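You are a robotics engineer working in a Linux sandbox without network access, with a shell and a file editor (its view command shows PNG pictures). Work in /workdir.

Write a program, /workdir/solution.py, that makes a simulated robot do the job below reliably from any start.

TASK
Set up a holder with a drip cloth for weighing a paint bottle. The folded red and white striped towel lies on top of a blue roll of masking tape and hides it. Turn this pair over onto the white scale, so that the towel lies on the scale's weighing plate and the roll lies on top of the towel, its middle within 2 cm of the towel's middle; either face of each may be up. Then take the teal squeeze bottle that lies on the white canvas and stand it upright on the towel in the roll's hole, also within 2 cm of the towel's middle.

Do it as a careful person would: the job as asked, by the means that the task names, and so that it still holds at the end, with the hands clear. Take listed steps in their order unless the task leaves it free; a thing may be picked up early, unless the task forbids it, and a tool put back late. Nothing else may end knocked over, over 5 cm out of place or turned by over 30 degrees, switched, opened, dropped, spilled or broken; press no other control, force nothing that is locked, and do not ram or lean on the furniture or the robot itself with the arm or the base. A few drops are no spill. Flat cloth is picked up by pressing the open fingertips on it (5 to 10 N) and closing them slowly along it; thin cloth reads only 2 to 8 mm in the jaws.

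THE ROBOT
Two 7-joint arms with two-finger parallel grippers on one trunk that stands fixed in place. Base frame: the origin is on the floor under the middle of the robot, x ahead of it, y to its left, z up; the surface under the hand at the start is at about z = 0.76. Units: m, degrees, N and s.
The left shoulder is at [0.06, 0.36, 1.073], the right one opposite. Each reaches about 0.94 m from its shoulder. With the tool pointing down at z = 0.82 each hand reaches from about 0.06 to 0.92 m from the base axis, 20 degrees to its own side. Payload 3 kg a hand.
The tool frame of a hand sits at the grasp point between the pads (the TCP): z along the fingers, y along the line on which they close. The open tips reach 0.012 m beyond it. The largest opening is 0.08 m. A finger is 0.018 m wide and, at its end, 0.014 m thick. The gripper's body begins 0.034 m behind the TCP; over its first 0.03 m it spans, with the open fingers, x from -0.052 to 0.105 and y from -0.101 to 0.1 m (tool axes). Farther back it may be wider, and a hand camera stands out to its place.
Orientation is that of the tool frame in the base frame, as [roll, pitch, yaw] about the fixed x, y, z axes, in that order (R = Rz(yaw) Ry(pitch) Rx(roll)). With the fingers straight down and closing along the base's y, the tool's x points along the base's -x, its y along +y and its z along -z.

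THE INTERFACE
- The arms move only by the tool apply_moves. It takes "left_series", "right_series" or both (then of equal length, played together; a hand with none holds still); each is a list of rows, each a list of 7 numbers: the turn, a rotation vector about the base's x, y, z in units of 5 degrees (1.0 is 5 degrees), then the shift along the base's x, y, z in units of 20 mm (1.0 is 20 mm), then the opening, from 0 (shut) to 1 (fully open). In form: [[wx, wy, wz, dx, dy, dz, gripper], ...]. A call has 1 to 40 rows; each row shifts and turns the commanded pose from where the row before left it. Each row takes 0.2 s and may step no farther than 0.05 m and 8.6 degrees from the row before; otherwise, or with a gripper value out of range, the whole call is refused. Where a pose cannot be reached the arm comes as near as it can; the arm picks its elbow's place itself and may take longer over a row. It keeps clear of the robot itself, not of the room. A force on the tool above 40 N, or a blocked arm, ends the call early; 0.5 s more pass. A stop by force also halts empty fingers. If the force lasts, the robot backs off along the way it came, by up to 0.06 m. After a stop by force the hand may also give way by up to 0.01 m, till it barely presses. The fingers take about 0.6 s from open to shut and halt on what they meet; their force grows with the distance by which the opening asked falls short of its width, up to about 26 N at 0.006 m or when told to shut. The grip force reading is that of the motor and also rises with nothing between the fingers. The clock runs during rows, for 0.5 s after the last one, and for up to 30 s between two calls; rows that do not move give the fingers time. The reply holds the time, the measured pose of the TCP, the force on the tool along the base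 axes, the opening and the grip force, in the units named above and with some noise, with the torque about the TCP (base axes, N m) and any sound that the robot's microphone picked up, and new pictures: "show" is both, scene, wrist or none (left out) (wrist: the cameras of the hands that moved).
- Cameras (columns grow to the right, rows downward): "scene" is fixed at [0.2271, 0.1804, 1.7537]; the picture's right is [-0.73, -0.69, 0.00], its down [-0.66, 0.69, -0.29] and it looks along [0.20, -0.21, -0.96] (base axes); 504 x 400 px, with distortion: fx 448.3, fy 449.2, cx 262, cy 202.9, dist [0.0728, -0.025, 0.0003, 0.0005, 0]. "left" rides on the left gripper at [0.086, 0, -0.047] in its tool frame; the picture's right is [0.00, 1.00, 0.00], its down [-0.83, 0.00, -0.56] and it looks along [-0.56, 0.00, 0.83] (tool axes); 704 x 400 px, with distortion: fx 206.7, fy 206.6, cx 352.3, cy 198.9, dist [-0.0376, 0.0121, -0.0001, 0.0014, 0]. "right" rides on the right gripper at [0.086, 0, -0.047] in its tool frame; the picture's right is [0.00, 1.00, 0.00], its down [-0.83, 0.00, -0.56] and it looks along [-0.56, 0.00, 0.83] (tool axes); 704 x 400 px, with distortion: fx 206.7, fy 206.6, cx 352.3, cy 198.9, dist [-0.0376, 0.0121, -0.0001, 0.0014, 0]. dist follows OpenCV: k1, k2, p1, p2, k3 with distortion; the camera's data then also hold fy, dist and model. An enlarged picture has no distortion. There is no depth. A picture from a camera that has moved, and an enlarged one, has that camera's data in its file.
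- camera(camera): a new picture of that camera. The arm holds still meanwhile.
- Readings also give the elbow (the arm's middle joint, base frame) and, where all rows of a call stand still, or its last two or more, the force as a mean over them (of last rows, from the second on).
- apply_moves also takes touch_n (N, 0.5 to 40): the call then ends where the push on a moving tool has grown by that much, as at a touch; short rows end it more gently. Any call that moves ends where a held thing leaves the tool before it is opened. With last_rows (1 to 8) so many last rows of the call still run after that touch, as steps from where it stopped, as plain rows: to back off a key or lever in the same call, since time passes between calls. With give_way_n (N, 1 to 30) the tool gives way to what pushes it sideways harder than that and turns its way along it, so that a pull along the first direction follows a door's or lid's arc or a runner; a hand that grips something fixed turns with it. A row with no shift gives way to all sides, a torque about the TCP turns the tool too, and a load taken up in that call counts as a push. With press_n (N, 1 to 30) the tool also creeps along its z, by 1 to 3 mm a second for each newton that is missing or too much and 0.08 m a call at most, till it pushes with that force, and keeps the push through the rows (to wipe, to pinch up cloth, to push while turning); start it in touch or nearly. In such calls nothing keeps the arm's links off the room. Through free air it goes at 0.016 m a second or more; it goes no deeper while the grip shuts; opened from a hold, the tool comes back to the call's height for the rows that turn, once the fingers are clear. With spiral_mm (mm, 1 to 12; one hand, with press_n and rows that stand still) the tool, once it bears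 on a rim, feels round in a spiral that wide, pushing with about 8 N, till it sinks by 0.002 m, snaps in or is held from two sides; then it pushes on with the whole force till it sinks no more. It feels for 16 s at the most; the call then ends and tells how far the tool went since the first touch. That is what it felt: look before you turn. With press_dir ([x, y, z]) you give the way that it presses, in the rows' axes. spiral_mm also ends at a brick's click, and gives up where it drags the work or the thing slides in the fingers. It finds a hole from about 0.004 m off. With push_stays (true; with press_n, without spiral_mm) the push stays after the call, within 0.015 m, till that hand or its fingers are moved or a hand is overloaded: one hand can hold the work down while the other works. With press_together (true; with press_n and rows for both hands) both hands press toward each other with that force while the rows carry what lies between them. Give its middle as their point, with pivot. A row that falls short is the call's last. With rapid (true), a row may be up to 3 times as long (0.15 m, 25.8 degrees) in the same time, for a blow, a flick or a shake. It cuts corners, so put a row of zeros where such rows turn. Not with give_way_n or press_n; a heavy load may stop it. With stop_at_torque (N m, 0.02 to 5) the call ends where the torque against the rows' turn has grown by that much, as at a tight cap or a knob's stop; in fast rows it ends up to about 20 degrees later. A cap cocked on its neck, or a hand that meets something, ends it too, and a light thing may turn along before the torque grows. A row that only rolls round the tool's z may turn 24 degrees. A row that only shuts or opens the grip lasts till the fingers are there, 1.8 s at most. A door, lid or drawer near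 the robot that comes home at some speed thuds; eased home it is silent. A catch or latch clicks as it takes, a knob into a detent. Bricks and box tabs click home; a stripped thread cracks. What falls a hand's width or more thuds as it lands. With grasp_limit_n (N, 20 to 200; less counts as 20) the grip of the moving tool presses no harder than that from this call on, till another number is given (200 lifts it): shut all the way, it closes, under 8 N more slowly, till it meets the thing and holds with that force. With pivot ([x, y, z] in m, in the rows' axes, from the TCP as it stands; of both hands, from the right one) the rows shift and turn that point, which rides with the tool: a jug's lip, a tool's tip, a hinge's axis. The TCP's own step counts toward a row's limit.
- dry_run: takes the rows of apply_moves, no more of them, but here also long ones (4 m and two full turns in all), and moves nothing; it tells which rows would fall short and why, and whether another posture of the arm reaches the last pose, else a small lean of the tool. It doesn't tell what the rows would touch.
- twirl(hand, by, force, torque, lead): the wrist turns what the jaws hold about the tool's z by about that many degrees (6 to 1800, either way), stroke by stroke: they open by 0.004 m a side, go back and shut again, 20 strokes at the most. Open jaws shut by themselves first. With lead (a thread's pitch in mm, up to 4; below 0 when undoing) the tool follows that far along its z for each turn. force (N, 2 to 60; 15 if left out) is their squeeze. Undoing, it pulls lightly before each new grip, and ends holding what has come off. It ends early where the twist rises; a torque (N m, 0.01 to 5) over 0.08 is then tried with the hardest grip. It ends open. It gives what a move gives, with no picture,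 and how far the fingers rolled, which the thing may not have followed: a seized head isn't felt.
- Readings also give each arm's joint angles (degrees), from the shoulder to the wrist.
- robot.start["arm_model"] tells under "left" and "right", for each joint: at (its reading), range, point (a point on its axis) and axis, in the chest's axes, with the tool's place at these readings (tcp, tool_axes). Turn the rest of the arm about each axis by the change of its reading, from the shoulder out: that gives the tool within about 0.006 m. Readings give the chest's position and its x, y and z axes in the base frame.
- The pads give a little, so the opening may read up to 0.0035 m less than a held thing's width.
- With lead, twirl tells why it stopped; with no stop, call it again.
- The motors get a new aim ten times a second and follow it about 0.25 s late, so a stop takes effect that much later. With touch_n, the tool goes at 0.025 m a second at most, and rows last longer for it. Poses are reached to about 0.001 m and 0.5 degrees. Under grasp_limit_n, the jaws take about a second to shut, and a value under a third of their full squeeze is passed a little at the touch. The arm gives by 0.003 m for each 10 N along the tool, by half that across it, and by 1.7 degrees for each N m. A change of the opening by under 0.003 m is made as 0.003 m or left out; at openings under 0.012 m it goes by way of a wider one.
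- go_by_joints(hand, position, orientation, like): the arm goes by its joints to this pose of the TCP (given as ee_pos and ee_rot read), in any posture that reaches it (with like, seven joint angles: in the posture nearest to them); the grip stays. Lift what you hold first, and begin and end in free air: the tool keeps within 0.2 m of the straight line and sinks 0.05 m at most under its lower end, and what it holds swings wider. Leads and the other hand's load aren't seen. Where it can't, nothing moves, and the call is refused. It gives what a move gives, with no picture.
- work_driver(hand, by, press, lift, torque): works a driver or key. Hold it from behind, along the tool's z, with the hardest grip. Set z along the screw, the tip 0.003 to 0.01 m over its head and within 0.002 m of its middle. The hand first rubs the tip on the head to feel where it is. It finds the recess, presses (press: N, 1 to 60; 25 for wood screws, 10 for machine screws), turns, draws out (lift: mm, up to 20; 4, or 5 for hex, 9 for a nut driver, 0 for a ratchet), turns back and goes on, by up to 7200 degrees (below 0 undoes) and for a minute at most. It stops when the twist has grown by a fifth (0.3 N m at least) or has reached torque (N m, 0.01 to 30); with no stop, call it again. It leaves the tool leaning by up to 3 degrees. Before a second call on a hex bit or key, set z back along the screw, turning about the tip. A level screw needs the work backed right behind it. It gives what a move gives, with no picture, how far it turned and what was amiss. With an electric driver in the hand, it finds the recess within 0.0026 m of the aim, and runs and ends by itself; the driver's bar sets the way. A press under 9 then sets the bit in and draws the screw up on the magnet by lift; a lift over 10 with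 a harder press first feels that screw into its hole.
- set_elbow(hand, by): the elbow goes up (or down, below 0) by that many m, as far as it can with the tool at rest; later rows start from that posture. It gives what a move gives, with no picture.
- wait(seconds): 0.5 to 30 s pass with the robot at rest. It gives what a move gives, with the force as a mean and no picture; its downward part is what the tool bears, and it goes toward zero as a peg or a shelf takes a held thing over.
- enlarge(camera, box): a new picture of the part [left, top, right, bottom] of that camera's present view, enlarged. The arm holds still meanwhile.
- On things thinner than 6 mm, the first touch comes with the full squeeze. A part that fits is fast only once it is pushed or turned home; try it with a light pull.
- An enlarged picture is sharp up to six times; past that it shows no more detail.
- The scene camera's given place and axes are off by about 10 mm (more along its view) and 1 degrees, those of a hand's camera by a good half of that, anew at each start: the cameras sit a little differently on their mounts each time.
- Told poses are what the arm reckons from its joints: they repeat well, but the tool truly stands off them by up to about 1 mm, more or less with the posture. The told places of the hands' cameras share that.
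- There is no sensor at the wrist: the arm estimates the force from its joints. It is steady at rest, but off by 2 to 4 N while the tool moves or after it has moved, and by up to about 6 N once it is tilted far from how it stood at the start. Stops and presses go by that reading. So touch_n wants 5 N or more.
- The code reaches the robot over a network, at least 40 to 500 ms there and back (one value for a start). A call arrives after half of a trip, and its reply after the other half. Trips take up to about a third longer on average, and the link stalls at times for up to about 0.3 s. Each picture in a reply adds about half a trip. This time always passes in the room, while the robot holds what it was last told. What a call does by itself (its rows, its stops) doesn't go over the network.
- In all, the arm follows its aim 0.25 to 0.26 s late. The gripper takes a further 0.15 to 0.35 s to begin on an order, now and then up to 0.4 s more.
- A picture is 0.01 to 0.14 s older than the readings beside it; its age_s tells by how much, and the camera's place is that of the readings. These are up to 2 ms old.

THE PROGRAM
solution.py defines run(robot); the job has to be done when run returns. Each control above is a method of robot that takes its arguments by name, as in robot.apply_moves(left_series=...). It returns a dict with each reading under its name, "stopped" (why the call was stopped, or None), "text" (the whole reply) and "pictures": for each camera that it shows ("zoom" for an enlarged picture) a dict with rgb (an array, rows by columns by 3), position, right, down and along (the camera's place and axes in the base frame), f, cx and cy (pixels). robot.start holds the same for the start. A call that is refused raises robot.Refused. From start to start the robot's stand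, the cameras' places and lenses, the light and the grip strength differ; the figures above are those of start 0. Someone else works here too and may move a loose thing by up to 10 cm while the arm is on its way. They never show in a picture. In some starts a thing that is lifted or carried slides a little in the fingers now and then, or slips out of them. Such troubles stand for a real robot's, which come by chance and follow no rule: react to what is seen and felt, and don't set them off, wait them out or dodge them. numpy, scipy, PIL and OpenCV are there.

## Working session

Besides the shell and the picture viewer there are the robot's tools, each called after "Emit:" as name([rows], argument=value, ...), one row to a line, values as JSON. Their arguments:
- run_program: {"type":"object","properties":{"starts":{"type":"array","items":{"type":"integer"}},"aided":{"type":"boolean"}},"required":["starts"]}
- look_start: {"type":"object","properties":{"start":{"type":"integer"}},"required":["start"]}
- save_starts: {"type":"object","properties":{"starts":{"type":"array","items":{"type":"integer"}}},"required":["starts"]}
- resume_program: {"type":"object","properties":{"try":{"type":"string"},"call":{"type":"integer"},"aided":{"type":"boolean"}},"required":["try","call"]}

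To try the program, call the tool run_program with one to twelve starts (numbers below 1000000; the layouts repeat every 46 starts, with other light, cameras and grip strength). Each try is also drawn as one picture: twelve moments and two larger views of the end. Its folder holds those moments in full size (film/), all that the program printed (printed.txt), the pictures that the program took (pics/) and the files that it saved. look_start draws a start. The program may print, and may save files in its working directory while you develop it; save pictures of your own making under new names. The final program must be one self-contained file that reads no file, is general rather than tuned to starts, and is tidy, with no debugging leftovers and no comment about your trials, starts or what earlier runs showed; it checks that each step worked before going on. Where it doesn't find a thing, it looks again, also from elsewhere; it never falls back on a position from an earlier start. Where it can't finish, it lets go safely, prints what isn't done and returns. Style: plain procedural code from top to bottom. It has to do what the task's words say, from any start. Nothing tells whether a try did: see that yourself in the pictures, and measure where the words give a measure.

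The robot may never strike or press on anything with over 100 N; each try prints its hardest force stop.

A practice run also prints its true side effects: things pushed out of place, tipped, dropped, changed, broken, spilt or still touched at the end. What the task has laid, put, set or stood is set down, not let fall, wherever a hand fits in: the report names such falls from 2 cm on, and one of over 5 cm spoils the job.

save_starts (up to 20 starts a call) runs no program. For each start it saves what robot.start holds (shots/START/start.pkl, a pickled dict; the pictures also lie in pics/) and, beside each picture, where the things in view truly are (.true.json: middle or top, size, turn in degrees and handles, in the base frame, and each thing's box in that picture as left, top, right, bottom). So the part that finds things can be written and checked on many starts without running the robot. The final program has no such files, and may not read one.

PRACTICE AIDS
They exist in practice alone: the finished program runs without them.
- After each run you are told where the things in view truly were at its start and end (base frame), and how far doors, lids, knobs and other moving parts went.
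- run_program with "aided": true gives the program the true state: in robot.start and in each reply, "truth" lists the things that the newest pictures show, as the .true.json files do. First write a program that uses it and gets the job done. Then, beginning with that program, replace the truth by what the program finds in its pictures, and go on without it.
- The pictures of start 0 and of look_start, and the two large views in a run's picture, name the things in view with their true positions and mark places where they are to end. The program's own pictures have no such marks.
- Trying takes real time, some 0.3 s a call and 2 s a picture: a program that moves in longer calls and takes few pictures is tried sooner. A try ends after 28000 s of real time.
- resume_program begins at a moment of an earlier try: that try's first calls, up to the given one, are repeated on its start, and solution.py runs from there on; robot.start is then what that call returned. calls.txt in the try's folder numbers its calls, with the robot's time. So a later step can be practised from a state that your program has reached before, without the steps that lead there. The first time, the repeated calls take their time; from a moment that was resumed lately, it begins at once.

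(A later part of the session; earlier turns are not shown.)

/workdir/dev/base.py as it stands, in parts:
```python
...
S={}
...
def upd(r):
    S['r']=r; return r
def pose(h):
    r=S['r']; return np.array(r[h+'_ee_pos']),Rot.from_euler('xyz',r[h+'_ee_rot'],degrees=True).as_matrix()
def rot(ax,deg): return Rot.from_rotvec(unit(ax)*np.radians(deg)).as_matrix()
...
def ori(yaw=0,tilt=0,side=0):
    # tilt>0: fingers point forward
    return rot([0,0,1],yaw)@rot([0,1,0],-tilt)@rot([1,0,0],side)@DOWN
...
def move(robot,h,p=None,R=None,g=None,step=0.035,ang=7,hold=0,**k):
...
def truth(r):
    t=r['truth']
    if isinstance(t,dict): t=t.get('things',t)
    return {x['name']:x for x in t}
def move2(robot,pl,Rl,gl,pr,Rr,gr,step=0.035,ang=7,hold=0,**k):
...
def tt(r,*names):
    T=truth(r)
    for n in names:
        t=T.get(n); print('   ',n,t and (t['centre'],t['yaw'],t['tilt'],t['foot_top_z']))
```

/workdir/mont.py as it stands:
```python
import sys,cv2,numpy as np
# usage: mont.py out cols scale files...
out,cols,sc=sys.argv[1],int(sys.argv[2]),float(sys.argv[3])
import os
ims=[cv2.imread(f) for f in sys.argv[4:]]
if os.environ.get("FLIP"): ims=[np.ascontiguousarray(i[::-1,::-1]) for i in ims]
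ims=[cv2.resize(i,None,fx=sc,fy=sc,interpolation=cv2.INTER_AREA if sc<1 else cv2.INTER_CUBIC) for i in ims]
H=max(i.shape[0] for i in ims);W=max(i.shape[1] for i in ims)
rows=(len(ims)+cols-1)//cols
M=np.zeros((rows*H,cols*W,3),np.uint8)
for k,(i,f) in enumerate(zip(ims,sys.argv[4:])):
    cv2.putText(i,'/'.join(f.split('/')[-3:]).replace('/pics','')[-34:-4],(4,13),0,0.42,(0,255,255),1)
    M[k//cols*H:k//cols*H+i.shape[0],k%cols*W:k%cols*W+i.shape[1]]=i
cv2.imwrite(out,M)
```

View /workdir/m.png

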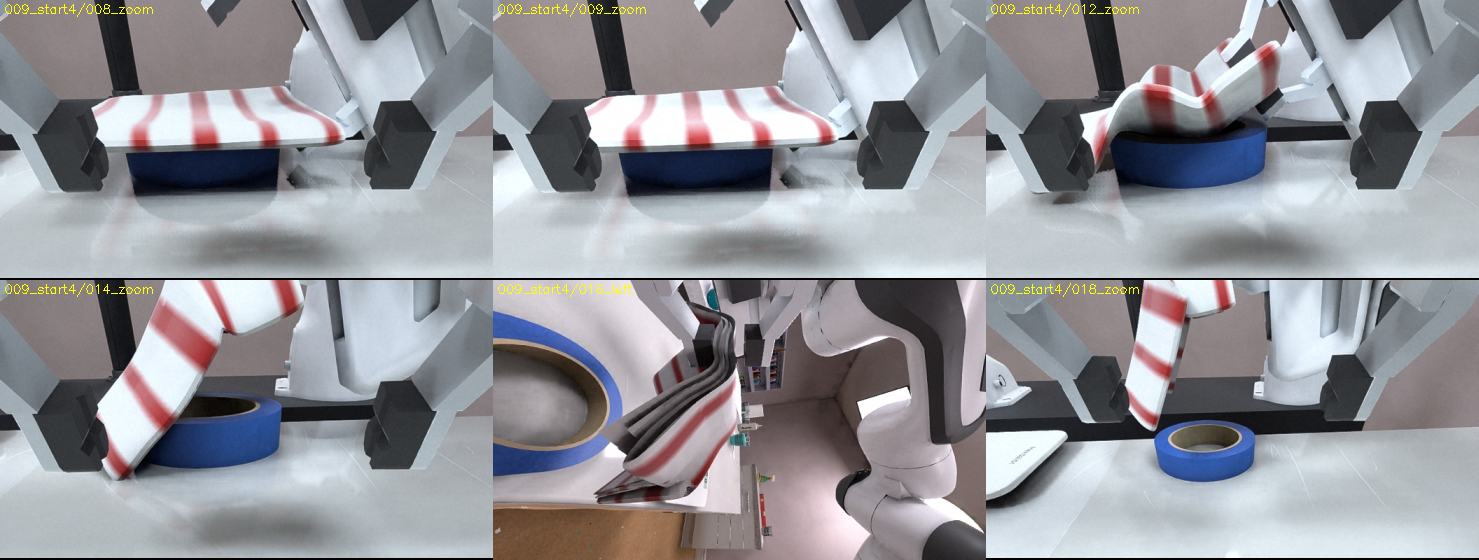

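```bash
cd /workdir; cat > dev/e1.py <<'E'
def run(robot):
    upd(robot.start); T=truth(robot.start); S['v']='none'
    var='A' if abs(robot.start['left_ee_pos'][0]-0.5225)<0.002 else 'B'
    c=np.array(T['folded tea towel']['centre']); P=np.array(T['white paint scale pan']['top'])
    move(robot,'right',[0.63,P[1],0.95],ori(175,0))
    r=move(robot,'right',[0.63,P[1]+0.01,0.88],ori(180,15))
    box=[220,215,490,370]
    def ab(s):
        sr=np.radians(s)
        return np.array([0,-np.sin(sr),-np.cos(sr)]),np.array([0,np.cos(sr),-np.sin(sr)])
    s=50; a,b=ab(s)
    R=ori(0,0,-s)
    e=np.array([c[0],c[1]+0.079,0.785])
    tcp=e-b*0.04+a*0.0055
    move(robot,'left',tcp+[0,0.03,0.08],R)
    move(robot,'left',tcp+[0,0.03,0.0],R)
    r=move(robot,'left',tcp+[0,0.000,0],R,step=0.01)
    r=upd(robot.apply_moves(left_series=[[0,0,0,0,0,0,float(g)] for g in list(np.linspace(1,0,8))+[0,0]]))
    S['leftg']=0
    p=pose('left')[0]
    r=move(robot,'left',[p[0],p[1]-0.01,0.87],R,step=0.015)
    r=move(robot,'left',[p[0],p[1]-0.03,0.945],R,step=0.015)
    path=[(-0.025,0.945),(-0.025,0.925),(-0.005,0.912),(0.025,0.885),(0.05,0.855),(0.072,0.817)]
    for dy,z in path:
        r=move(robot,'left',[P[0],P[1]+dy,z],R,step=0.02 if z>0.94 else 0.008,hold=2); tt(r,'folded tea towel')
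        r=robot.enlarge(camera='right',box=box)
    r=move(robot,'left',g=0.4,hold=3); tt(r,'folded tea towel')
    r=robot.enlarge(camera='right',box=box)
    r=move(robot,'left',[P[0],P[1]+0.11,0.814],R,step=0.005); tt(r,'folded tea towel')
    r=robot.enlarge(camera='right',box=box)
    r=move(robot,'left',[P[0],P[1]+0.13,0.9],R); tt(r,'folded tea towel')
    r=robot.enlarge(camera='right',box=box)
E
cat dev/base.py dev/e1.py > solution.py
```

```text
(no output)
```

Emit:
run_program(starts=[4], aided=true)

```text
start 4: the program ran to its end; ended at 44 s after 26 calls; force stops 0; side effects: none; picture: runs/010_start4/film.png
truly, at the start (base frame, m): folded tea towel middle [0.4, 0.15, 0.793], turned -90.0 degrees; white paint scale pan top [0.415, -0.102, 0.778], turned 0.0 degrees; teal paint bottle middle [0.824, 0.092, 0.87], turned -91.0 degrees; white paint scale middle [0.415, -0.12, 0.769], turned 0.0 degrees; white paint scale tare button middle [0.463, -0.199, 0.779], slid to -0.0 (shut 0.0, open 0.002); stand cup middle [0.788, 0.423, 0.786], turned -80.0 degrees
truly, at the end (base frame, m): folded tea towel middle [0.414, -0.094, 0.786], turned -90.0 degrees; white paint scale pan top [0.415, -0.102, 0.778], turned 0.0 degrees; masking tape middle [0.4, 0.18, 0.772], turned -90.0 degrees; teal paint bottle middle [0.824, 0.092, 0.87], turned -91.0 degrees; dark blue paint bottle middle [0.826, -0.091, 0.87], turned -92.0 degrees; green paint bottle middle [0.823, -0.041, 0.87], turned -91.0 degrees; white paint scale middle [0.415, -0.12, 0.769], turned 0.0 degrees; cream paint bottle middle [0.824, 0.003, 0.87], turned -91.0 degrees; white paint scale tare button middle [0.463, -0.199, 0.779], slid to -0.0 (shut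 0.0, open 0.002); dark blue paint bottle cap middle [0.883, -0.092, 0.87], turned -92.0 degrees; green paint bottle cap middle [0.88, -0.042, 0.87], turned -91.0 degrees; cream paint bottle cap middle [0.881, 0.002, 0.87], turned -91.0 degrees; dark blue paint bottle nozzle middle [0.901, -0.093, 0.87], turned to 0.0 degrees (shut 0.0, open 180.0); green paint bottle nozzle middle [0.898, -0.043, 0.87], turned to 0.0 degrees (shut 0.0, open 180.0); cream paint bottle nozzle middle [0.9, 0.002, 0.87], turned to 0.0 degrees (shut 0.0, open 180.0); canvas middle [0.9, 0.0, 0.83], turned -90.0 degrees
truly, parts that move: white paint scale tare button slides from 0 (shut) to 2 (open) mm: -0 at the start, -0 to -0 on the way, -0 at the end; dark blue paint bottle nozzle turns from 0 (shut) to 180 (open) degrees: 0 at the start, 0 to 0 on the way, 0 at the end; green paint bottle nozzle turns from 0 (shut) to 180 (open) degrees: 0 at the start, 0 to 0 on the way, 0 at the end; cream paint bottle nozzle turns from 0 (shut) to 180 (open) degrees: 0 at the start, 0 to 0 on the way, 0 at the end
    folded tea towel ([0.413, -0.154, 0.878], -90.0, 74, [0.796, 0.959])
    folded tea towel ([0.415, -0.153, 0.857], -89.0, 75, [0.775, 0.939])
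    folded tea towel ([0.414, -0.131, 0.845], -90.0, 73, [0.763, 0.926])
    folded tea towel ([0.415, -0.114, 0.83], -90.0, 28, [0.761, 0.899])
    folded tea towel ([0.414, -0.108, 0.815], -90.0, 6, [0.76, 0.87])
    folded tea towel ([0.414, -0.099, 0.8], -90.0, 2, [0.765, 0.836])
    folded tea towel ([0.414, -0.097, 0.798], -90.0, 0, [0.767, 0.828])
    folded tea towel ([0.414, -0.094, 0.786], -90.0, 0, [0.777, 0.795])
    folded tea towel ([0.414, -0.094, 0.786], -90.0, 0, [0.777, 0.795])
```

```bash
cd /workdir; FLIP=1 python3 mont.py m.png 3 0.7 $(ls runs/010_start4/pics/*.png | grep -v 000_)
```

```text
(no output)
```

View /workdir/m.png

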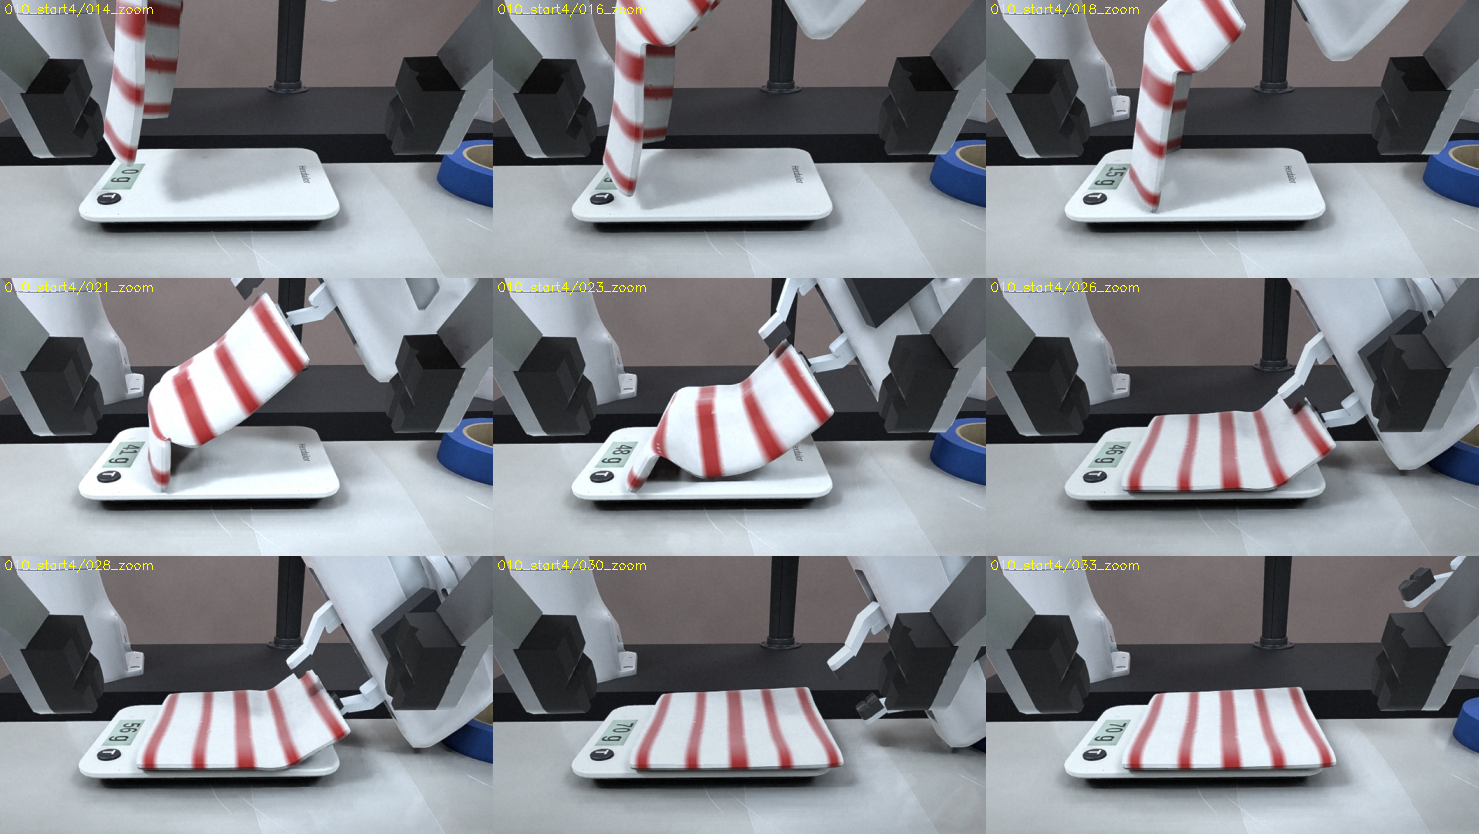

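```bash
cd /workdir; cat > dev/e1.py <<'E'
def run(robot):
    upd(robot.start); T=truth(robot.start); S['v']='none'
    c=np.array(T['folded tea towel']['centre']); P=np.array(T['white paint scale pan']['top']); B=np.array(T['teal paint bottle']['centre'])
    move(robot,'right',[0.45,-0.45,1.05],ori(0,0))
    def ab(s):
        sr=np.radians(s)
        return np.array([0,-np.sin(sr),-np.cos(sr)]),np.array([0,np.cos(sr),-np.sin(sr)])
    s=50; a,b=ab(s)
    R=ori(0,0,-s)
    e=np.array([c[0],c[1]+0.079,0.785])
    tcp=e-b*0.04+a*0.0055
    move(robot,'left',tcp+[0,0.03,0.08],R)
    move(robot,'left',tcp+[0,0.03,0.0],R)
    r=move(robot,'left',tcp+[0,0.000,0],R,step=0.01)
    r=upd(robot.apply_moves(left_series=[[0,0,0,0,0,0,float(g)] for g in list(np.linspace(1,0,8))+[0,0]]))
    S['leftg']=0
    p=pose('left')[0]
    r=move(robot,'left',[p[0],p[1]-0.01,0.87],R,step=0.015)
    r=move(robot,'left',[p[0],p[1]-0.03,0.945],R,step=0.015)
    path=[(-0.03,0.945,50),(-0.03,0.922,50),(0.0,0.914,50),(0.03,0.893,50),(0.055,0.860,45),(0.068,0.824,40)]
    for dy,z,s in path:
        r=move(robot,'left',[P[0],P[1]+dy,z],ori(0,0,-s),step=0.02 if z>0.94 else 0.008); tt(r,'folded tea towel')
    r=move(robot,'left',g=0.5,hold=3); tt(r,'folded tea towel')
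    r=move(robot,'left',[P[0],P[1]+0.095,0.82],ori(0,0,-32),step=0.005,ang=2); tt(r,'folded tea towel')
    r=move(robot,'left',[P[0],P[1]+0.12,0.9],ori(0,0)); tt(r,'folded tea towel','masking tape')
    S['v']='left'
    r=move(robot,'left',[c[0]+0.02,c[1],0.92],ori(0,0),g=0.6,show='wrist'); m=np.array(truth(r)['masking tape']['centre'])
    move(robot,'left',[m[0],m[1]+0.047,0.83]); move(robot,'left',[m[0],m[1]+0.047,0.776],step=0.015)
    move(robot,'left',g=0,hold=2); move(robot,'left',[m[0],m[1]+0.047,0.828],step=0.015)
    r=move(robot,'left',[P[0],P[1]+0.047,0.828],step=0.025,show='wrist'); t=np.array(truth(r)['folded tea towel']['centre']); tt(r,'masking tape')
    r=move(robot,'left',[t[0],t[1]+0.047,0.815],step=0.01)
    r=move(robot,'left',[t[0],t[1]+0.047,0.805],step=0.001,touch_n=5)
    r=move(robot,'left',g=0.5,hold=3); r=move(robot,'left',[t[0],t[1]+0.047,0.92],show='wrist');tt(r,'folded tea towel','masking tape')
    move(robot,'left',[0.58,0.1,0.96],ori(-90),g=1); move(robot,'left',[0.62,0.1,0.96],ori(-180))
    R=ori(180,-30); G=B+[-0.012,0,0.002]
    r=move(robot,'left',G+[-0.04,0,0.07],R,show='wrist')
    r=move(robot,'left',G,R,step=0.015,show='wrist')
    r=move(robot,'left',g=0,hold=2)
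    r=move(robot,'left',G+[-0.01,0,0.02],R,step=0.01)
    r=move(robot,'left',[B[0]-0.23,B[1],0.89],R,step=0.025,show='wrist');tt(r,'teal paint bottle')
    r=move(robot,'left',[B[0]-0.23,B[1],0.79],R,step=0.02)
    r=move(robot,'left',[B[0]-0.23,B[1],0.775],R,step=0.001,touch_n=5)
    r=move(robot,'left',g=0.8,hold=3);tt(r,'teal paint bottle')
    b=np.array(truth(r)['teal paint bottle']['centre'])
    r=move(robot,'left',b+[0.014,0,0.004],ori(180,20),show='wrist')
    r=move(robot,'left',g=0,hold=2)
    r=move(robot,'left',b+[0.014,0,0.07],ori(180,20),step=0.015)
    r=move(robot,'left',[b[0]-0.02,b[1]-0.05,0.905],ori(170,-20),step=0.02,ang=5)
    r=move(robot,'left',[t[0]+0.07,t[1]+0.06,0.91],ori(160,-70),step=0.02,ang=5,show='both');tt(r,'teal paint bottle')
    r=move(robot,'left',[t[0],t[1],0.91],ori(160,-70),step=0.02,show='both');tt(r,'teal paint bottle')
    r=move(robot,'left',[t[0],t[1],0.878],step=0.01)
    r=move(robot,'left',[t[0],t[1],0.86],step=0.001,touch_n=5)
    r=move(robot,'left',g=1,hold=4,show='both');tt(r,'teal paint bottle')
    p,R=pose('left')
    r=move(robot,'left',p-R[:,2]*0.05+[0,0,0.01],step=0.01)
    r=move(robot,'left',p-R[:,2]*0.06+[0,0,0.12],show='both');tt(r,'teal paint bottle','masking tape','folded tea towel')
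E
cat dev/base.py dev/e1.py > solution.py
```

```text
(no output)
```

Emit:
run_program(starts=[2], aided=true)

```text
start 2: the program ran to its end; ended at 112 s after 47 calls; force stops 0; side effects: none; picture: runs/011_start2/film.png
truly, at the start (base frame, m): folded tea towel middle [0.45, 0.15, 0.793], turned -90.0 degrees; white paint scale pan top [0.465, -0.102, 0.778], turned 0.0 degrees; teal paint bottle middle [0.874, 0.092, 0.87], turned -91.0 degrees; white paint scale tare button middle [0.514, -0.199, 0.779], slid to -0.0 (shut 0.0, open 0.002); white paint scale middle [0.465, -0.12, 0.769], turned 0.0 degrees; dark blue paint bottle middle [0.876, -0.09, 0.87], turned -92.0 degrees; green paint bottle middle [0.873, -0.041, 0.87], turned -91.0 degrees; cream paint bottle middle [0.874, 0.003, 0.87], turned -91.0 degrees; stand cup middle [0.837, 0.423, 0.786], turned -80.0 degrees; dark blue paint bottle cap middle [0.933, -0.092, 0.87], turned -92.0 degrees; green paint bottle cap middle [0.93, -0.042, 0.87], turned -91.0 degrees; dark blue paint bottle nozzle middle [0.951, -0.093, 0.87], turned to 0.0 degrees (shut 0.0, open 180.0); cream paint bottle cap middle [0.931, 0.002, 0.87], turned -91.0 degrees; green paint bottle nozzle middle [0.948, -0.042, 0.87], turned to 0.0 degrees (shut 0.0, open 180.0); cream paint bottle nozzle middle [0.95, 0.002, 0.87], turned to 0.0 degrees (shut 0.0, open 180.0); canvas middle [0.95, 0.0, 0.83], turned -90.0 degrees
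truly, at the end (base frame, m): folded tea towel middle [0.466, -0.092, 0.786], turned -90.0 degrees; white paint scale pan top [0.465, -0.102, 0.778], turned 0.0 degrees; masking tape middle [0.466, -0.092, 0.807], turned -89.0 degrees; teal paint bottle middle [0.471, -0.094, 0.855], turned -109.0 degrees; teal paint bottle nozzle middle [0.471, -0.094, 0.931], turned to 0.0 degrees (shut 0.0, open 180.0); teal paint bottle cap middle [0.471, -0.094, 0.912], turned -109.0 degrees; white paint scale middle [0.465, -0.12, 0.769], turned 0.0 degrees; white paint scale tare button middle [0.514, -0.199, 0.779], slid to -0.0 (shut 0.0, open 0.002); paint cup middle [0.76, -0.575, 0.816], turned -70.0 degrees
truly, parts that move: white paint scale tare button slides from 0 (shut) to 2 (open) mm: -0 at the start, -0 to -0 on the way, -0 at the end; dark blue paint bottle nozzle turns from 0 (shut) to 180 (open) degrees: 0 at the start, 0 to 0 on the way, 0 at the end; green paint bottle nozzle turns from 0 (shut) to 180 (open) degrees: 0 at the start, 0 to 0 on the way, 0 at the end; cream paint bottle nozzle turns from 0 (shut) to 180 (open) degrees: 0 at the start, 0 to 0 on the way, 0 at the end; teal paint bottle nozzle turns from 0 (shut) to 180 (open) degrees: 0 at the start, 0 to 0 on the way, 0 at the end
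919 0.784 ] err [0. 0. 0.] 0.5 deg F [-0.4, 2.9, 1.1] gap 0.0638 0.0 q [51.0, 43.5, -27.3, 120.1, -15.9, -5.7, -129.1] None
    teal paint bottle ([0.655, 0.092, 0.782], -91.0, 90, [0.76, 0.803])
left t=85.9 at [0.6684 0.0918 0.7865] err [-0.6 -0.2  0.5] 0.4 deg F [-0.5, 1.8, 2.7] gap 0.0638 0.1 q [13.8, 53.8, 10.8, 77.3, -1.2, 68.3, -157.7] None
left t=88.0 at [0.6686 0.0919 0.7862] err [ 0.2  0.1 -0.3] 0.0 deg F [-0.3, 2.0, 2.3] gap 0.0437 38.4 q [13.9, 53.8, 10.8, 77.4, -1.2, 68.2, -157.7] None
left t=90.1 at [0.6695 0.0917 0.8525] err [ 0.5 -0.3  0.5] 0.2 deg F [0.1, 1.7, -0.6] gap 0.0437 38.1 q [14.6, 47.2, 9.8, 78.5, 0.2, 73.4, -157.5] None
left t=92.9 at [0.6349 0.042  0.9048] err [-0.1  0.  -0.2] 0.4 deg F [1.1, 1.2, -2.1] gap 0.0437 38.4 q [26.1, 24.7, 2.4, 117.2, -21.2, 19.9, -143.1] None
left t=96.7 at [ 0.5345 -0.0315  0.9101] err [-0.5  0.5  0.1] 0.2 deg F [0.9, 1.5, -2.4] gap 0.0437 38.4 q [40.9, 19.0, 2.4, 129.7, -146.3, 42.3, -18.7] None
    teal paint bottle ([0.539, -0.033, 0.896], -109.0, 1, [0.835, 0.958])
left t=99.1 at [ 0.4652 -0.0914  0.9101] err [0.2 0.6 0.1] 0.3 deg F [2.2, 1.7, -2.5] gap 0.0437 37.8 q [47.2, 18.8, 7.1, 131.1, -133.5, 47.8, -24.5] None
    teal paint bottle ([0.47, -0.093, 0.896], -109.0, 1, [0.835, 0.958])
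left t=101.3 at [ 0.4657 -0.0925  0.8776] err [ 0.7 -0.5 -0.4] 0.0 deg F [1.2, 0.8, -2.0] gap 0.0437 38.2 q [47.4, 23.5, 7.3, 129.8, -135.5, 50.7, -21.7] None
left t=104.8 at [ 0.4657 -0.0927  0.8693] err [ 0.7 -0.7  9.3] 0.1 deg F [0.9, 1.3, -1.0] gap 0.0437 37.8 q [47.4, 24.8, 7.3, 129.5, -136.0, 51.4, -21.0] stopped in row 13 (left hand): the force on the tool changed by as much as was asked; the commanded pose now lies on the row's line, as far along as the tool got
left t=107.1 at [ 0.4657 -0.0927  0.8693] err [0. 0. 0.] 0.0 deg F [0.7, 1.2, -1.0] gap 0.0797 0.1 q [47.4, 24.8, 7.3, 129.4, -136.0, 51.4, -21.0] None
    teal paint bottle ([0.471, -0.094, 0.855], -109.0, 0, [0.795, 0.916])
left t=109.7 at [ 0.4206 -0.0761  0.8957] err [-1.   0.4 -0.7] 0.0 deg F [0.4, 1.6, -1.5] gap 0.0797 0.1 q [49.1, 16.5, 9.2, 137.9, -131.9, 52.6, -21.8] None
left t=111.5 at [ 0.413  -0.074   1.0103] err [ 0.2 -0.7  0.5] 0.1 deg F [1.3, 1.2, -2.7] gap 0.0797 0.0 q [47.7, -0.6, 9.5, 140.5, -122.0, 41.7, -35.1] None
    teal paint bottle ([0.471, -0.094, 0.855], -109.0, 0, [0.795, 0.916])
    masking tape ([0.466, -0.092, 0.807], -89.0, 0, [0.795, 0.82])
    folded tea towel ([0.466, -0.092, 0.786], -90.0, 0, [0.777, 0.795])
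```

```bash
cd /workdir; cut -c1-215 runs/011_start2/printed.txt | sed 's/err \[[^]]*\]//'
```

```text
    folded tea towel ([0.466, -0.159, 0.877], -91.0, 74, [0.796, 0.959])
    folded tea towel ([0.466, -0.158, 0.854], -91.0, 75, [0.772, 0.936])
    folded tea towel ([0.465, -0.127, 0.846], -91.0, 75, [0.764, 0.928])
    folded tea towel ([0.466, -0.109, 0.834], -90.0, 38, [0.761, 0.907])
    folded tea towel ([0.466, -0.102, 0.819], -90.0, 10, [0.762, 0.876])
    folded tea towel ([0.466, -0.1, 0.804], -90.0, 3, [0.762, 0.845])
    folded tea towel ([0.466, -0.096, 0.799], -90.0, 0, [0.765, 0.834])
    folded tea towel ([0.465, -0.092, 0.786], -90.0, 0, [0.777, 0.795])
    folded tea towel ([0.465, -0.092, 0.786], -90.0, 0, [0.777, 0.795])
    masking tape None
left t=38.3 at [0.4697 0.1501 0.9202]  0.4 deg F [-0.4, 0.9, 0.7] gap 0.0477 0.0 q [47.7, -0.5, -20.7, 144.6, 0.3, 35.8, 27.0] None
left t=40.1 at [0.4495 0.1966 0.8296]  0.1 deg F [0.6, 2.1, 1.0] gap 0.0477 0.1 q [47.2, 9.8, -22.2, 151.7, 12.3, 19.6, 13.7] None
left t=41.9 at [0.4507 0.197  0.7762]  0.3 deg F [0.0, 1.2, 0.9] gap 0.0477 0.1 q [40.7, 20.0, -13.4, 149.1, 22.8, 12.4, 6.0] None
left t=43.8 at [0.4507 0.1971 0.776 ]  0.1 deg F [0.2, 1.7, 0.5] gap 0.0186 38.0 q [40.5, 20.1, -13.2, 149.1, 22.9, 12.3, 5.8] None
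left t=45.5 at [0.4496 0.197  0.8282]  0.1 deg F [0.5, 1.9, -0.7] gap 0.0186 37.5 q [47.1, 10.1, -22.1, 151.6, 11.8, 19.5, 14.4] None
left t=48.7 at [ 0.4647 -0.0546  0.8278]  0.0 deg F [0.1, 1.8, 0.1] gap 0.0186 38.4 q [61.0, 28.1, -14.9, 120.5, 13.2, 32.9, 36.9] None
    masking tape ([0.465, -0.101, 0.825], -89.0, 0, [0.812, 0.837])
left t=50.2 at [ 0.4652 -0.0447  0.8151]  0.0 deg F [0.7, 0.3, 1.0] gap 0.0186 37.6 q [60.0, 29.0, -14.4, 121.6, 13.9, 30.9, 35.6] None
left t=53.0 at [ 0.4659 -0.0456  0.8103]  0.1 deg F [-1.2, -0.1, 1.5] gap 0.0186 37.9 q [59.7, 29.7, -14.0, 121.4, 14.2, 30.4, 35.4] stopped in row 9 (left hand): the force on the tool changed by
left t=55.1 at [ 0.4659 -0.0456  0.8103]  0.0 deg F [-1.4, -0.1, 1.5] gap 0.0396 0.1 q [59.7, 29.7, -14.0, 121.4, 14.2, 30.4, 35.3] None
left t=56.9 at [ 0.4644 -0.0437  0.9196]  0.0 deg F [0.3, 2.1, -0.8] gap 0.0396 0.2 q [62.0, 16.3, -17.4, 122.2, 7.4, 42.5, 40.0] None
    folded tea towel ([0.466, -0.092, 0.786], -90.0, 0, [0.777, 0.795])
    masking tape ([0.466, -0.092, 0.807], -89.0, 0, [0.795, 0.82])
left t=60.6 at [0.5801 0.1003 0.9604]  0.3 deg F [-1.1, 1.1, -0.2] gap 0.0796 0.2 q [37.8, 13.4, -11.6, 118.7, 3.8, 48.2, -66.3] None
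left t=64.2 at [0.6204 0.0998 0.9605]  0.2 deg F [-0.7, -0.1, 1.8] gap 0.0796 0.1 q [27.1, 18.8, -2.3, 110.4, 0.9, 50.7, -155.9] None
left t=66.7 at [0.8214 0.0912 0.9418]  0.3 deg F [0.0, 1.3, 0.1] gap 0.0796 0.2 q [29.1, 43.7, -11.4, 83.8, -7.0, 25.2, -151.6] None
left t=69.3 at [0.8633 0.0928 0.8716]  0.2 deg F [0.6, 1.1, -1.2] gap 0.0796 0.1 q [25.4, 58.6, -9.5, 67.5, -6.8, 26.7, -152.1] None
left t=71.9 at [0.863  0.0926 0.8718]  0.0 deg F [0.3, 1.2, -1.0] gap 0.0438 37.2 q [25.4, 58.5, -9.5, 67.6, -6.9, 26.7, -152.1] None
left t=73.4 at [0.8519 0.0917 0.8913]  0.3 deg F [-0.2, 0.1, -2.7] gap 0.0438 37.0 q [26.2, 54.2, -9.7, 72.5, -7.5, 26.2, -151.5] None
left t=76.3 at [0.6437 0.0917 0.8914]  0.5 deg F [1.3, 0.8, -1.6] gap 0.0438 37.0 q [53.3, 27.7, -29.6, 124.9, -16.2, 3.8, -134.1] None
    teal paint bottle ([0.654, 0.091, 0.889], -91.0, 89, [0.867, 0.912])
left t=78.7 at [0.644  0.0917 0.79  ]  0.5 deg F [1.3, 1.8, -1.1] gap 0.0438 37.1 q [50.4, 42.4, -26.9, 120.7, -16.1, -6.2, -129.8] None
left t=81.4 at [0.6442 0.0919 0.784 ]  0.5 deg F [0.5, 1.7, -1.6] gap 0.0438 37.0 q [50.7, 43.4, -27.1, 120.1, -16.1, -6.0, -129.5] stopped in row 9 (left hand): the force on the tool changed by 
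left t=83.3 at [0.6442 0.0919 0.784 ]  0.5 deg F [-0.4, 2.9, 1.1] gap 0.0638 0.0 q [51.0, 43.5, -27.3, 120.1, -15.9, -5.7, -129.1] None
    teal paint bottle ([0.655, 0.092, 0.782], -91.0, 90, [0.76, 0.803])
left t=85.9 at [0.6684 0.0918 0.7865]  0.4 deg F [-0.5, 1.8, 2.7] gap 0.0638 0.1 q [13.8, 53.8, 10.8, 77.3, -1.2, 68.3, -157.7] None
left t=88.0 at [0.6686 0.0919 0.7862]  0.0 deg F [-0.3, 2.0, 2.3] gap 0.0437 38.4 q [13.9, 53.8, 10.8, 77.4, -1.2, 68.2, -157.7] None
left t=90.1 at [0.6695 0.0917 0.8525]  0.2 deg F [0.1, 1.7, -0.6] gap 0.0437 38.1 q [14.6, 47.2, 9.8, 78.5, 0.2, 73.4, -157.5] None
left t=92.9 at [0.6349 0.042  0.9048]  0.4 deg F [1.1, 1.2, -2.1] gap 0.0437 38.4 q [26.1, 24.7, 2.4, 117.2, -21.2, 19.9, -143.1] None
left t=96.7 at [ 0.5345 -0.0315  0.9101]  0.2 deg F [0.9, 1.5, -2.4] gap 0.0437 38.4 q [40.9, 19.0, 2.4, 129.7, -146.3, 42.3, -18.7] None
    teal paint bottle ([0.539, -0.033, 0.896], -109.0, 1, [0.835, 0.958])
left t=99.1 at [ 0.4652 -0.0914  0.9101]  0.3 deg F [2.2, 1.7, -2.5] gap 0.0437 37.8 q [47.2, 18.8, 7.1, 131.1, -133.5, 47.8, -24.5] None
    teal paint bottle ([0.47, -0.093, 0.896], -109.0, 1, [0.835, 0.958])
left t=101.3 at [ 0.4657 -0.0925  0.8776]  0.0 deg F [1.2, 0.8, -2.0] gap 0.0437 38.2 q [47.4, 23.5, 7.3, 129.8, -135.5, 50.7, -21.7] None
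left t=104.8 at [ 0.4657 -0.0927  0.8693]  0.1 deg F [0.9, 1.3, -1.0] gap 0.0437 37.8 q [47.4, 24.8, 7.3, 129.5, -136.0, 51.4, -21.0] stopped in row 13 (left hand): the force on the tool changed 
left t=107.1 at [ 0.4657 -0.0927  0.8693]  0.0 deg F [0.7, 1.2, -1.0] gap 0.0797 0.1 q [47.4, 24.8, 7.3, 129.4, -136.0, 51.4, -21.0] None
    teal paint bottle ([0.471, -0.094, 0.855], -109.0, 0, [0.795, 0.916])
left t=109.7 at [ 0.4206 -0.0761  0.8957]  0.0 deg F [0.4, 1.6, -1.5] gap 0.0797 0.1 q [49.1, 16.5, 9.2, 137.9, -131.9, 52.6, -21.8] None
left t=111.5 at [ 0.413  -0.074   1.0103]  0.1 deg F [1.3, 1.2, -2.7] gap 0.0797 0.0 q [47.7, -0.6, 9.5, 140.5, -122.0, 41.7, -35.1] None
    teal paint bottle ([0.471, -0.094, 0.855], -109.0, 0, [0.795, 0.916])
    masking tape ([0.466, -0.092, 0.807], -89.0, 0, [0.795, 0.82])
    folded tea towel ([0.466, -0.092, 0.786], -90.0, 0, [0.777, 0.795])
```

View /workdir/runs/011_start2/film.png

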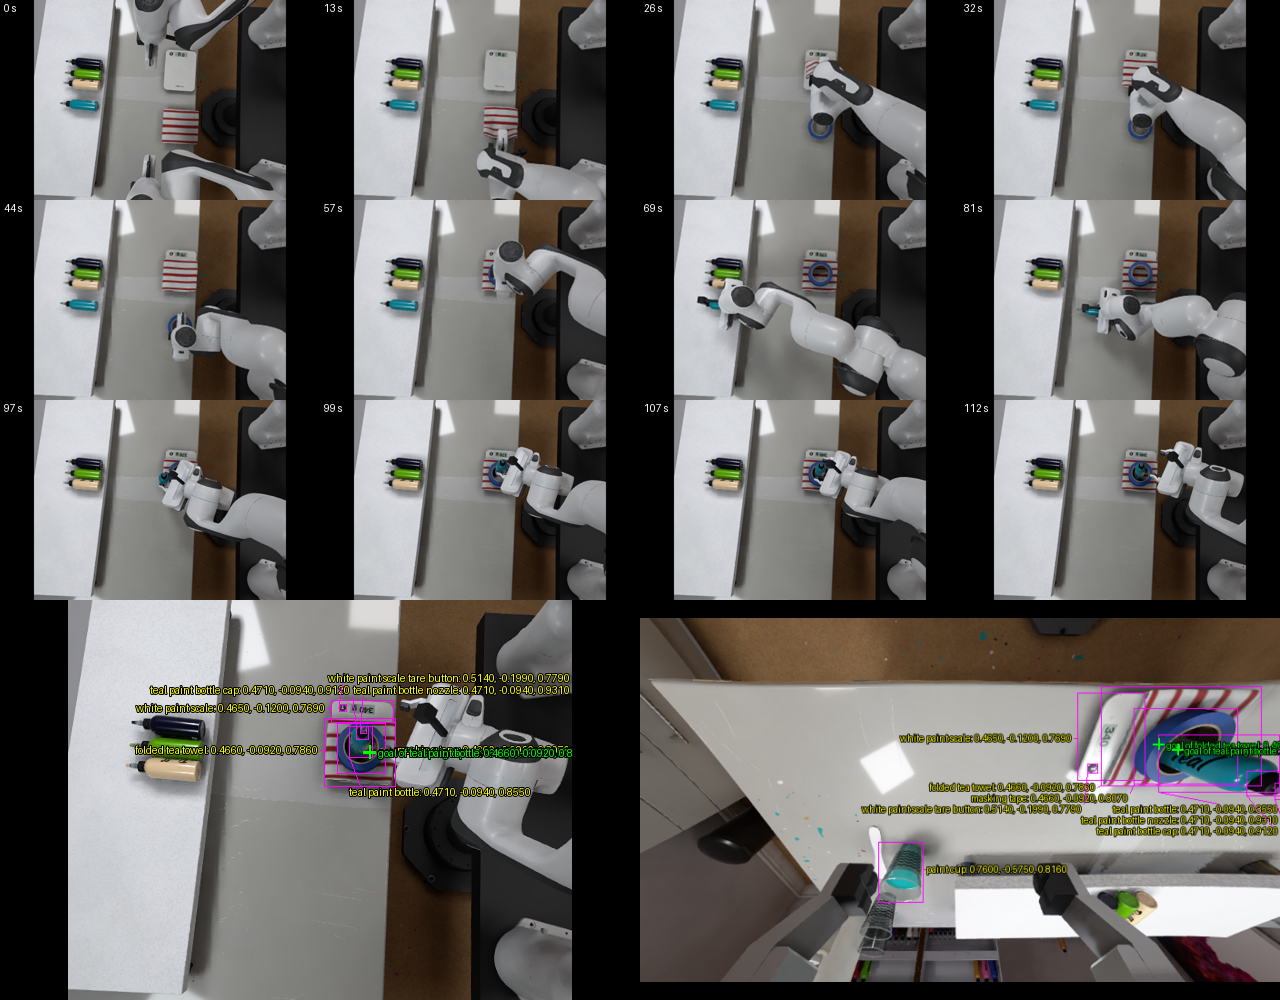

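```bash
cd /workdir; python3 -c "
import pickle,numpy as np,cv2
ims=[]
for s in range(0,16):
    d=pickle.load(open(f'shots/{s}/start.pkl','rb'))
    im=d['pictures']['left']['rgb'][240:360,180:530].copy(); cv2.putText(im,str(s),(5,20),0,0.5,(255,255,0),1); cv2.line(im,(172,0),(172,120),(255,0,0)); cv2.line(im,(0,40),(350,40),(255,0,0));ims.append(im)
cv2.imwrite('m.png',np.vstack([np.hstack(ims[i:i+4]) for i in range(0,16,4)])[:,:,::-1])
for s in range(0,8):
    d=pickle.load(open(f'shots/{s}/start.pkl','rb'));p=d['pictures']['left'];print(p['f'],p['fy'],p['cx'],p['cy'],p['dist'],p['position']-np.array(d['left_ee_pos']))
"
```

```text
206.7 206.6 352.3 198.9 [-0.0376  0.0121 -0.0001  0.0014  0.    ] [-0.0855  0.      0.0471]
206.7 206.6 352.3 198.9 [-0.0376  0.0121 -0.0001  0.0014  0.    ] [-0.0857 -0.0003  0.0471]
206.7 206.6 352.3 198.9 [-0.0376  0.0121 -0.0001  0.0014  0.    ] [-8.56e-02 -1.00e-04  4.70e-02]
206.7 206.6 352.3 198.9 [-0.0376  0.0121 -0.0001  0.0014  0.    ] [-0.0857 -0.0003  0.0469]
206.7 206.6 352.3 198.9 [-0.0376  0.0121 -0.0001  0.0014  0.    ] [-0.0859 -0.0005  0.0472]
206.7 206.6 352.3 198.9 [-0.0376  0.0121 -0.0001  0.0014  0.    ] [-0.0861 -0.0002  0.0468]
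206.7 206.6 352.3 198.9 [-0.0376  0.0121 -0.0001  0.0014  0.    ] [-0.0861  0.0002  0.0469]
206.7 206.6 352.3 198.9 [-0.0376  0.0121 -0.0001  0.0014  0.    ] [-0.0857 -0.0004  0.0472]
```

View /workdir/m.png

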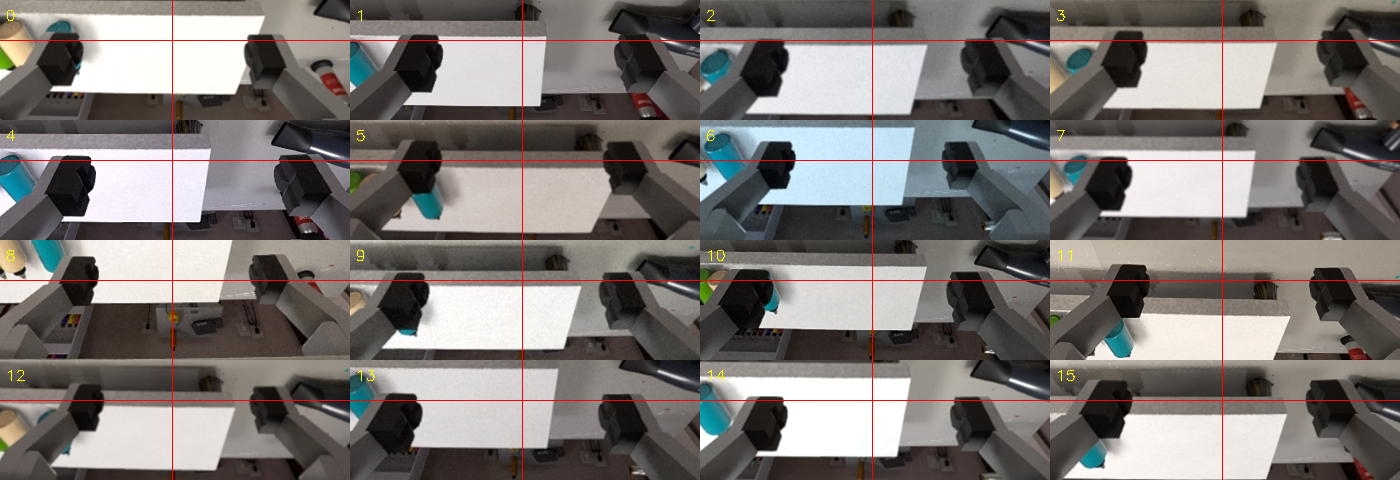

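```bash
cd /workdir; cat > dev/e2.py <<'E'
import builtins
LOG=[];TXT=[]
def print(*a): TXT.append(' '.join(str(x) for x in a))
def snap(robot,tag,cams=('left',)):
    out={}
    for c in cams:
        r=robot.camera(camera=c); T=truth(r); out.update(T)
        p=dict(r['pictures'][c]); p['rgb']=cv2.imencode('.png',p['rgb'])[1]
        LOG.append(dict(tag=tag,cam=c,pic=p,pose=pose(c) if c!='scene' else None,gap=S['r'].get(c+'_finger_gap'),truth=T))
    for n,t in out.items():
        if n in ('folded tea towel','masking tape','teal paint bottle','white paint scale'): print('  T',tag,n,t['centre'],t['yaw'],t['tilt'])
    S.setdefault('T',{}).update(out)
    return S['T']
def run(robot):
    try: run1(robot)
    finally:
        pickle.dump(LOG,open('log.pkl','wb')); open('log.txt','w').write('\n'.join(TXT))
def run1(robot):
    upd(robot.start); S['v']='left'; S['T']=truth(robot.start)
    for n,t in S['T'].items():
        if n in ('folded tea towel','masking tape','teal paint bottle','white paint scale'): print('  T start',n,t['centre'],t['yaw'],t['tilt'])
    move2(robot,[0.47,0.05,1.02],ori(0,-30),1,[0.46,-0.42,1.0],ori(90,-10),1,hold=1)
    T=snap(robot,'A',('left','right'))
    move(robot,'left',[0.42,0.03,1.0],ori(-90,-20),hold=1); snap(robot,'B')
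    move(robot,'left',[0.45,0.03,1.0],ori(-179,0),hold=1); snap(robot,'C')
    move(robot,'left',[0.45,0.1,1.0],ori(-90,0))
    c=np.array(T['folded tea towel']['centre'])
    move(robot,'left',[c[0]+0.05,c[1],0.93],ori(0,-25),hold=1); T=snap(robot,'towel_near')
    s=50; sr=np.radians(s); a,b=np.array([0,-np.sin(sr),-np.cos(sr)]),np.array([0,np.cos(sr),-np.sin(sr)])
    for k in range(3):
        c=np.array(T['folded tea towel']['centre']); yw=(T['folded tea towel']['yaw']+45)%90-45; Y=rot([0,0,1],yw)
        R=ori(yw,0,-s)
        tcp=np.array([c[0],c[1],0.785])+Y@(np.array([0,0.079,0])-b*0.04+a*0.0055)
        move(robot,'left',tcp+Y@[0,0.035,0.07],R)
        move(robot,'left',tcp+Y@[0,0.035,0.0],R,hold=1); T=snap(robot,'towel_pre')
        if np.linalg.norm(T['folded tea towel']['centre']-c)<0.004: break
        move(robot,'left',tcp+Y@[0,0.035,0.1],R)
    r=move(robot,'left',tcp,R,step=0.01)
    r=upd(robot.apply_moves(left_series=[[0,0,0,0,0,0,float(g)] for g in list(np.linspace(1,0,8))+[0,0]]))
    S['leftg']=0
    p=pose('left')[0]
    r=move(robot,'left',[p[0],p[1]-0.01,0.87],R,step=0.015)
    r=move(robot,'left',[p[0],p[1]-0.03,0.945],R,step=0.015)
    P=np.array(T['white paint scale pan']['top'])
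    r=move(robot,'left',[P[0],P[1]-0.03,0.945],ori(0,0,-50),step=0.02); T=snap(robot,'towel_over',('left','right')); P=np.array(T['white paint scale pan']['top'])
    path=[(-0.033,0.922,50),(-0.003,0.914,50),(0.027,0.893,50),(0.052,0.860,45),(0.065,0.824,40)]
    for dy,z,s in path:
        r=move(robot,'left',[P[0],P[1]+dy,z],ori(0,0,-s),step=0.008)
    r=move(robot,'left',g=0.5,hold=3)
    r=move(robot,'left',[P[0],P[1]+0.092,0.82],ori(0,0,-32),step=0.005,ang=2)
    r=move(robot,'left',[P[0]+0.02,P[1]+0.12,0.9],ori(0,0))
    r=move(robot,'left',[P[0]+0.05,P[1]+0.09,0.97],ori(0,-25),g=1,hold=1); T=snap(robot,'laid',('left','right'))
    m=np.array(T['masking tape']['centre'])
    r=move(robot,'left',[m[0]+0.05,m[1],0.91],ori(0,-25),hold=1); T=snap(robot,'roll_near')
    for k in range(3):
        m=np.array(T['masking tape']['centre'])
        move(robot,'left',[m[0],m[1]+0.047,0.83],ori(0,0),g=0.7,hold=1); T=snap(robot,'roll_pre')
        if np.linalg.norm(T['masking tape']['centre']-m)<0.004: break
    move(robot,'left',[m[0],m[1]+0.047,0.776],step=0.015)
    move(robot,'left',g=0,hold=2); move(robot,'left',[m[0],m[1]+0.047,0.824],step=0.015); T=snap(robot,'roll_held')
    t=np.array(T['folded tea towel']['centre'])
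    r=move(robot,'left',[t[0],t[1]+0.047,0.824],step=0.025,hold=1); T=snap(robot,'roll_over',('left','right'));  t=np.array(T['folded tea towel']['centre'])
    r=move(robot,'left',[t[0],t[1]+0.047,0.815],step=0.01)
    r=move(robot,'left',[t[0],t[1]+0.047,0.805],step=0.001,touch_n=5)
    r=move(robot,'left',g=0.5,hold=3); r=move(robot,'left',[t[0],t[1]+0.047,0.87])
    r=move(robot,'left',[t[0]+0.05,t[1],0.95],ori(0,-25),g=1,hold=1); T=snap(robot,'roll_laid',('left','right'))
    move(robot,'left',[0.6,0.1,1.05],ori(-90,0)); move(robot,'left',[0.72,0.1,1.08],ori(-180,-45),hold=1); T=snap(robot,'bottle_far')
    for k in range(3):
        B=np.array(T['teal paint bottle']['centre']); yw=T['teal paint bottle']['yaw']+90; Y=rot([0,0,1],yw)
        R=ori(180+yw,-30 if B[0]<0.89 else -50); G=B+Y@[-0.012,0,0.001]
        r=move(robot,'left',G+[-0.04,0,0.07],R,g=0.85,hold=1); T=snap(robot,'bottle_pre')
        if np.linalg.norm(T['teal paint bottle']['centre']-B)<0.004: break
    r=move(robot,'left',G,R,step=0.015)
    r=move(robot,'left',g=0,hold=2)
    r=move(robot,'left',G+[-0.01,0,0.015],R,step=0.01); T=snap(robot,'bottle_held')
    st=np.array([c[0]+0.13,0.12,0.885]); R=rot([0,0,1],-yw)@R
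    r=move(robot,'left',st+[0.06,0,0],R,step=0.025)
    r=move(robot,'left',st-[0,0,0.095],R,step=0.02)
    r=move(robot,'left',st-[0,0,0.11],R,step=0.001,touch_n=5)
    r=move(robot,'left',g=0.85,hold=3)
    r=move(robot,'left',st+[0.0,0,0.0],ori(180,-25),hold=1); T=snap(robot,'staged')
    b=np.array(T['teal paint bottle']['centre']); yw=T['teal paint bottle']['yaw']+90; Y=rot([0,0,1],yw)
    r=move(robot,'left',b+Y@[0.025,0,0.05],ori(180+yw,20),hold=1); T=snap(robot,'staged_pre')
    r=move(robot,'left',b+Y@[0.014,0,0.003],ori(180+yw,20),step=0.015)
    r=move(robot,'left',g=0,hold=2)
    r=move(robot,'left',b+[0.014,0,0.04],ori(180+yw,20),step=0.015); T=snap(robot,'bottle_held2')
    r=move(robot,'left',b+[0.014,0,0.08],ori(175,-25),step=0.02,ang=5)
    r=move(robot,'left',b+[0.014,0,0.125],ori(170,-70),step=0.02,ang=5)
    r=move(robot,'left',[t[0],t[1],0.907],ori(170,-70),step=0.02,hold=1); T=snap(robot,'bottle_over',('left','right'))
    r=move(robot,'left',[t[0],t[1],0.878],step=0.01)
    r=move(robot,'left',[t[0],t[1],0.86],step=0.001,touch_n=5)
    r=move(robot,'left',g=1,hold=4)
    p,R=pose('left')
    r=move(robot,'left',p-R[:,2]*0.05+[0,0,0.01],step=0.01)
    r=move(robot,'left',p-R[:,2]*0.06+[0,0,0.12],hold=1); T=snap(robot,'end',('left','right'))
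E
cat dev/base.py dev/e2.py > solution.py
```

```text
(no output)
```

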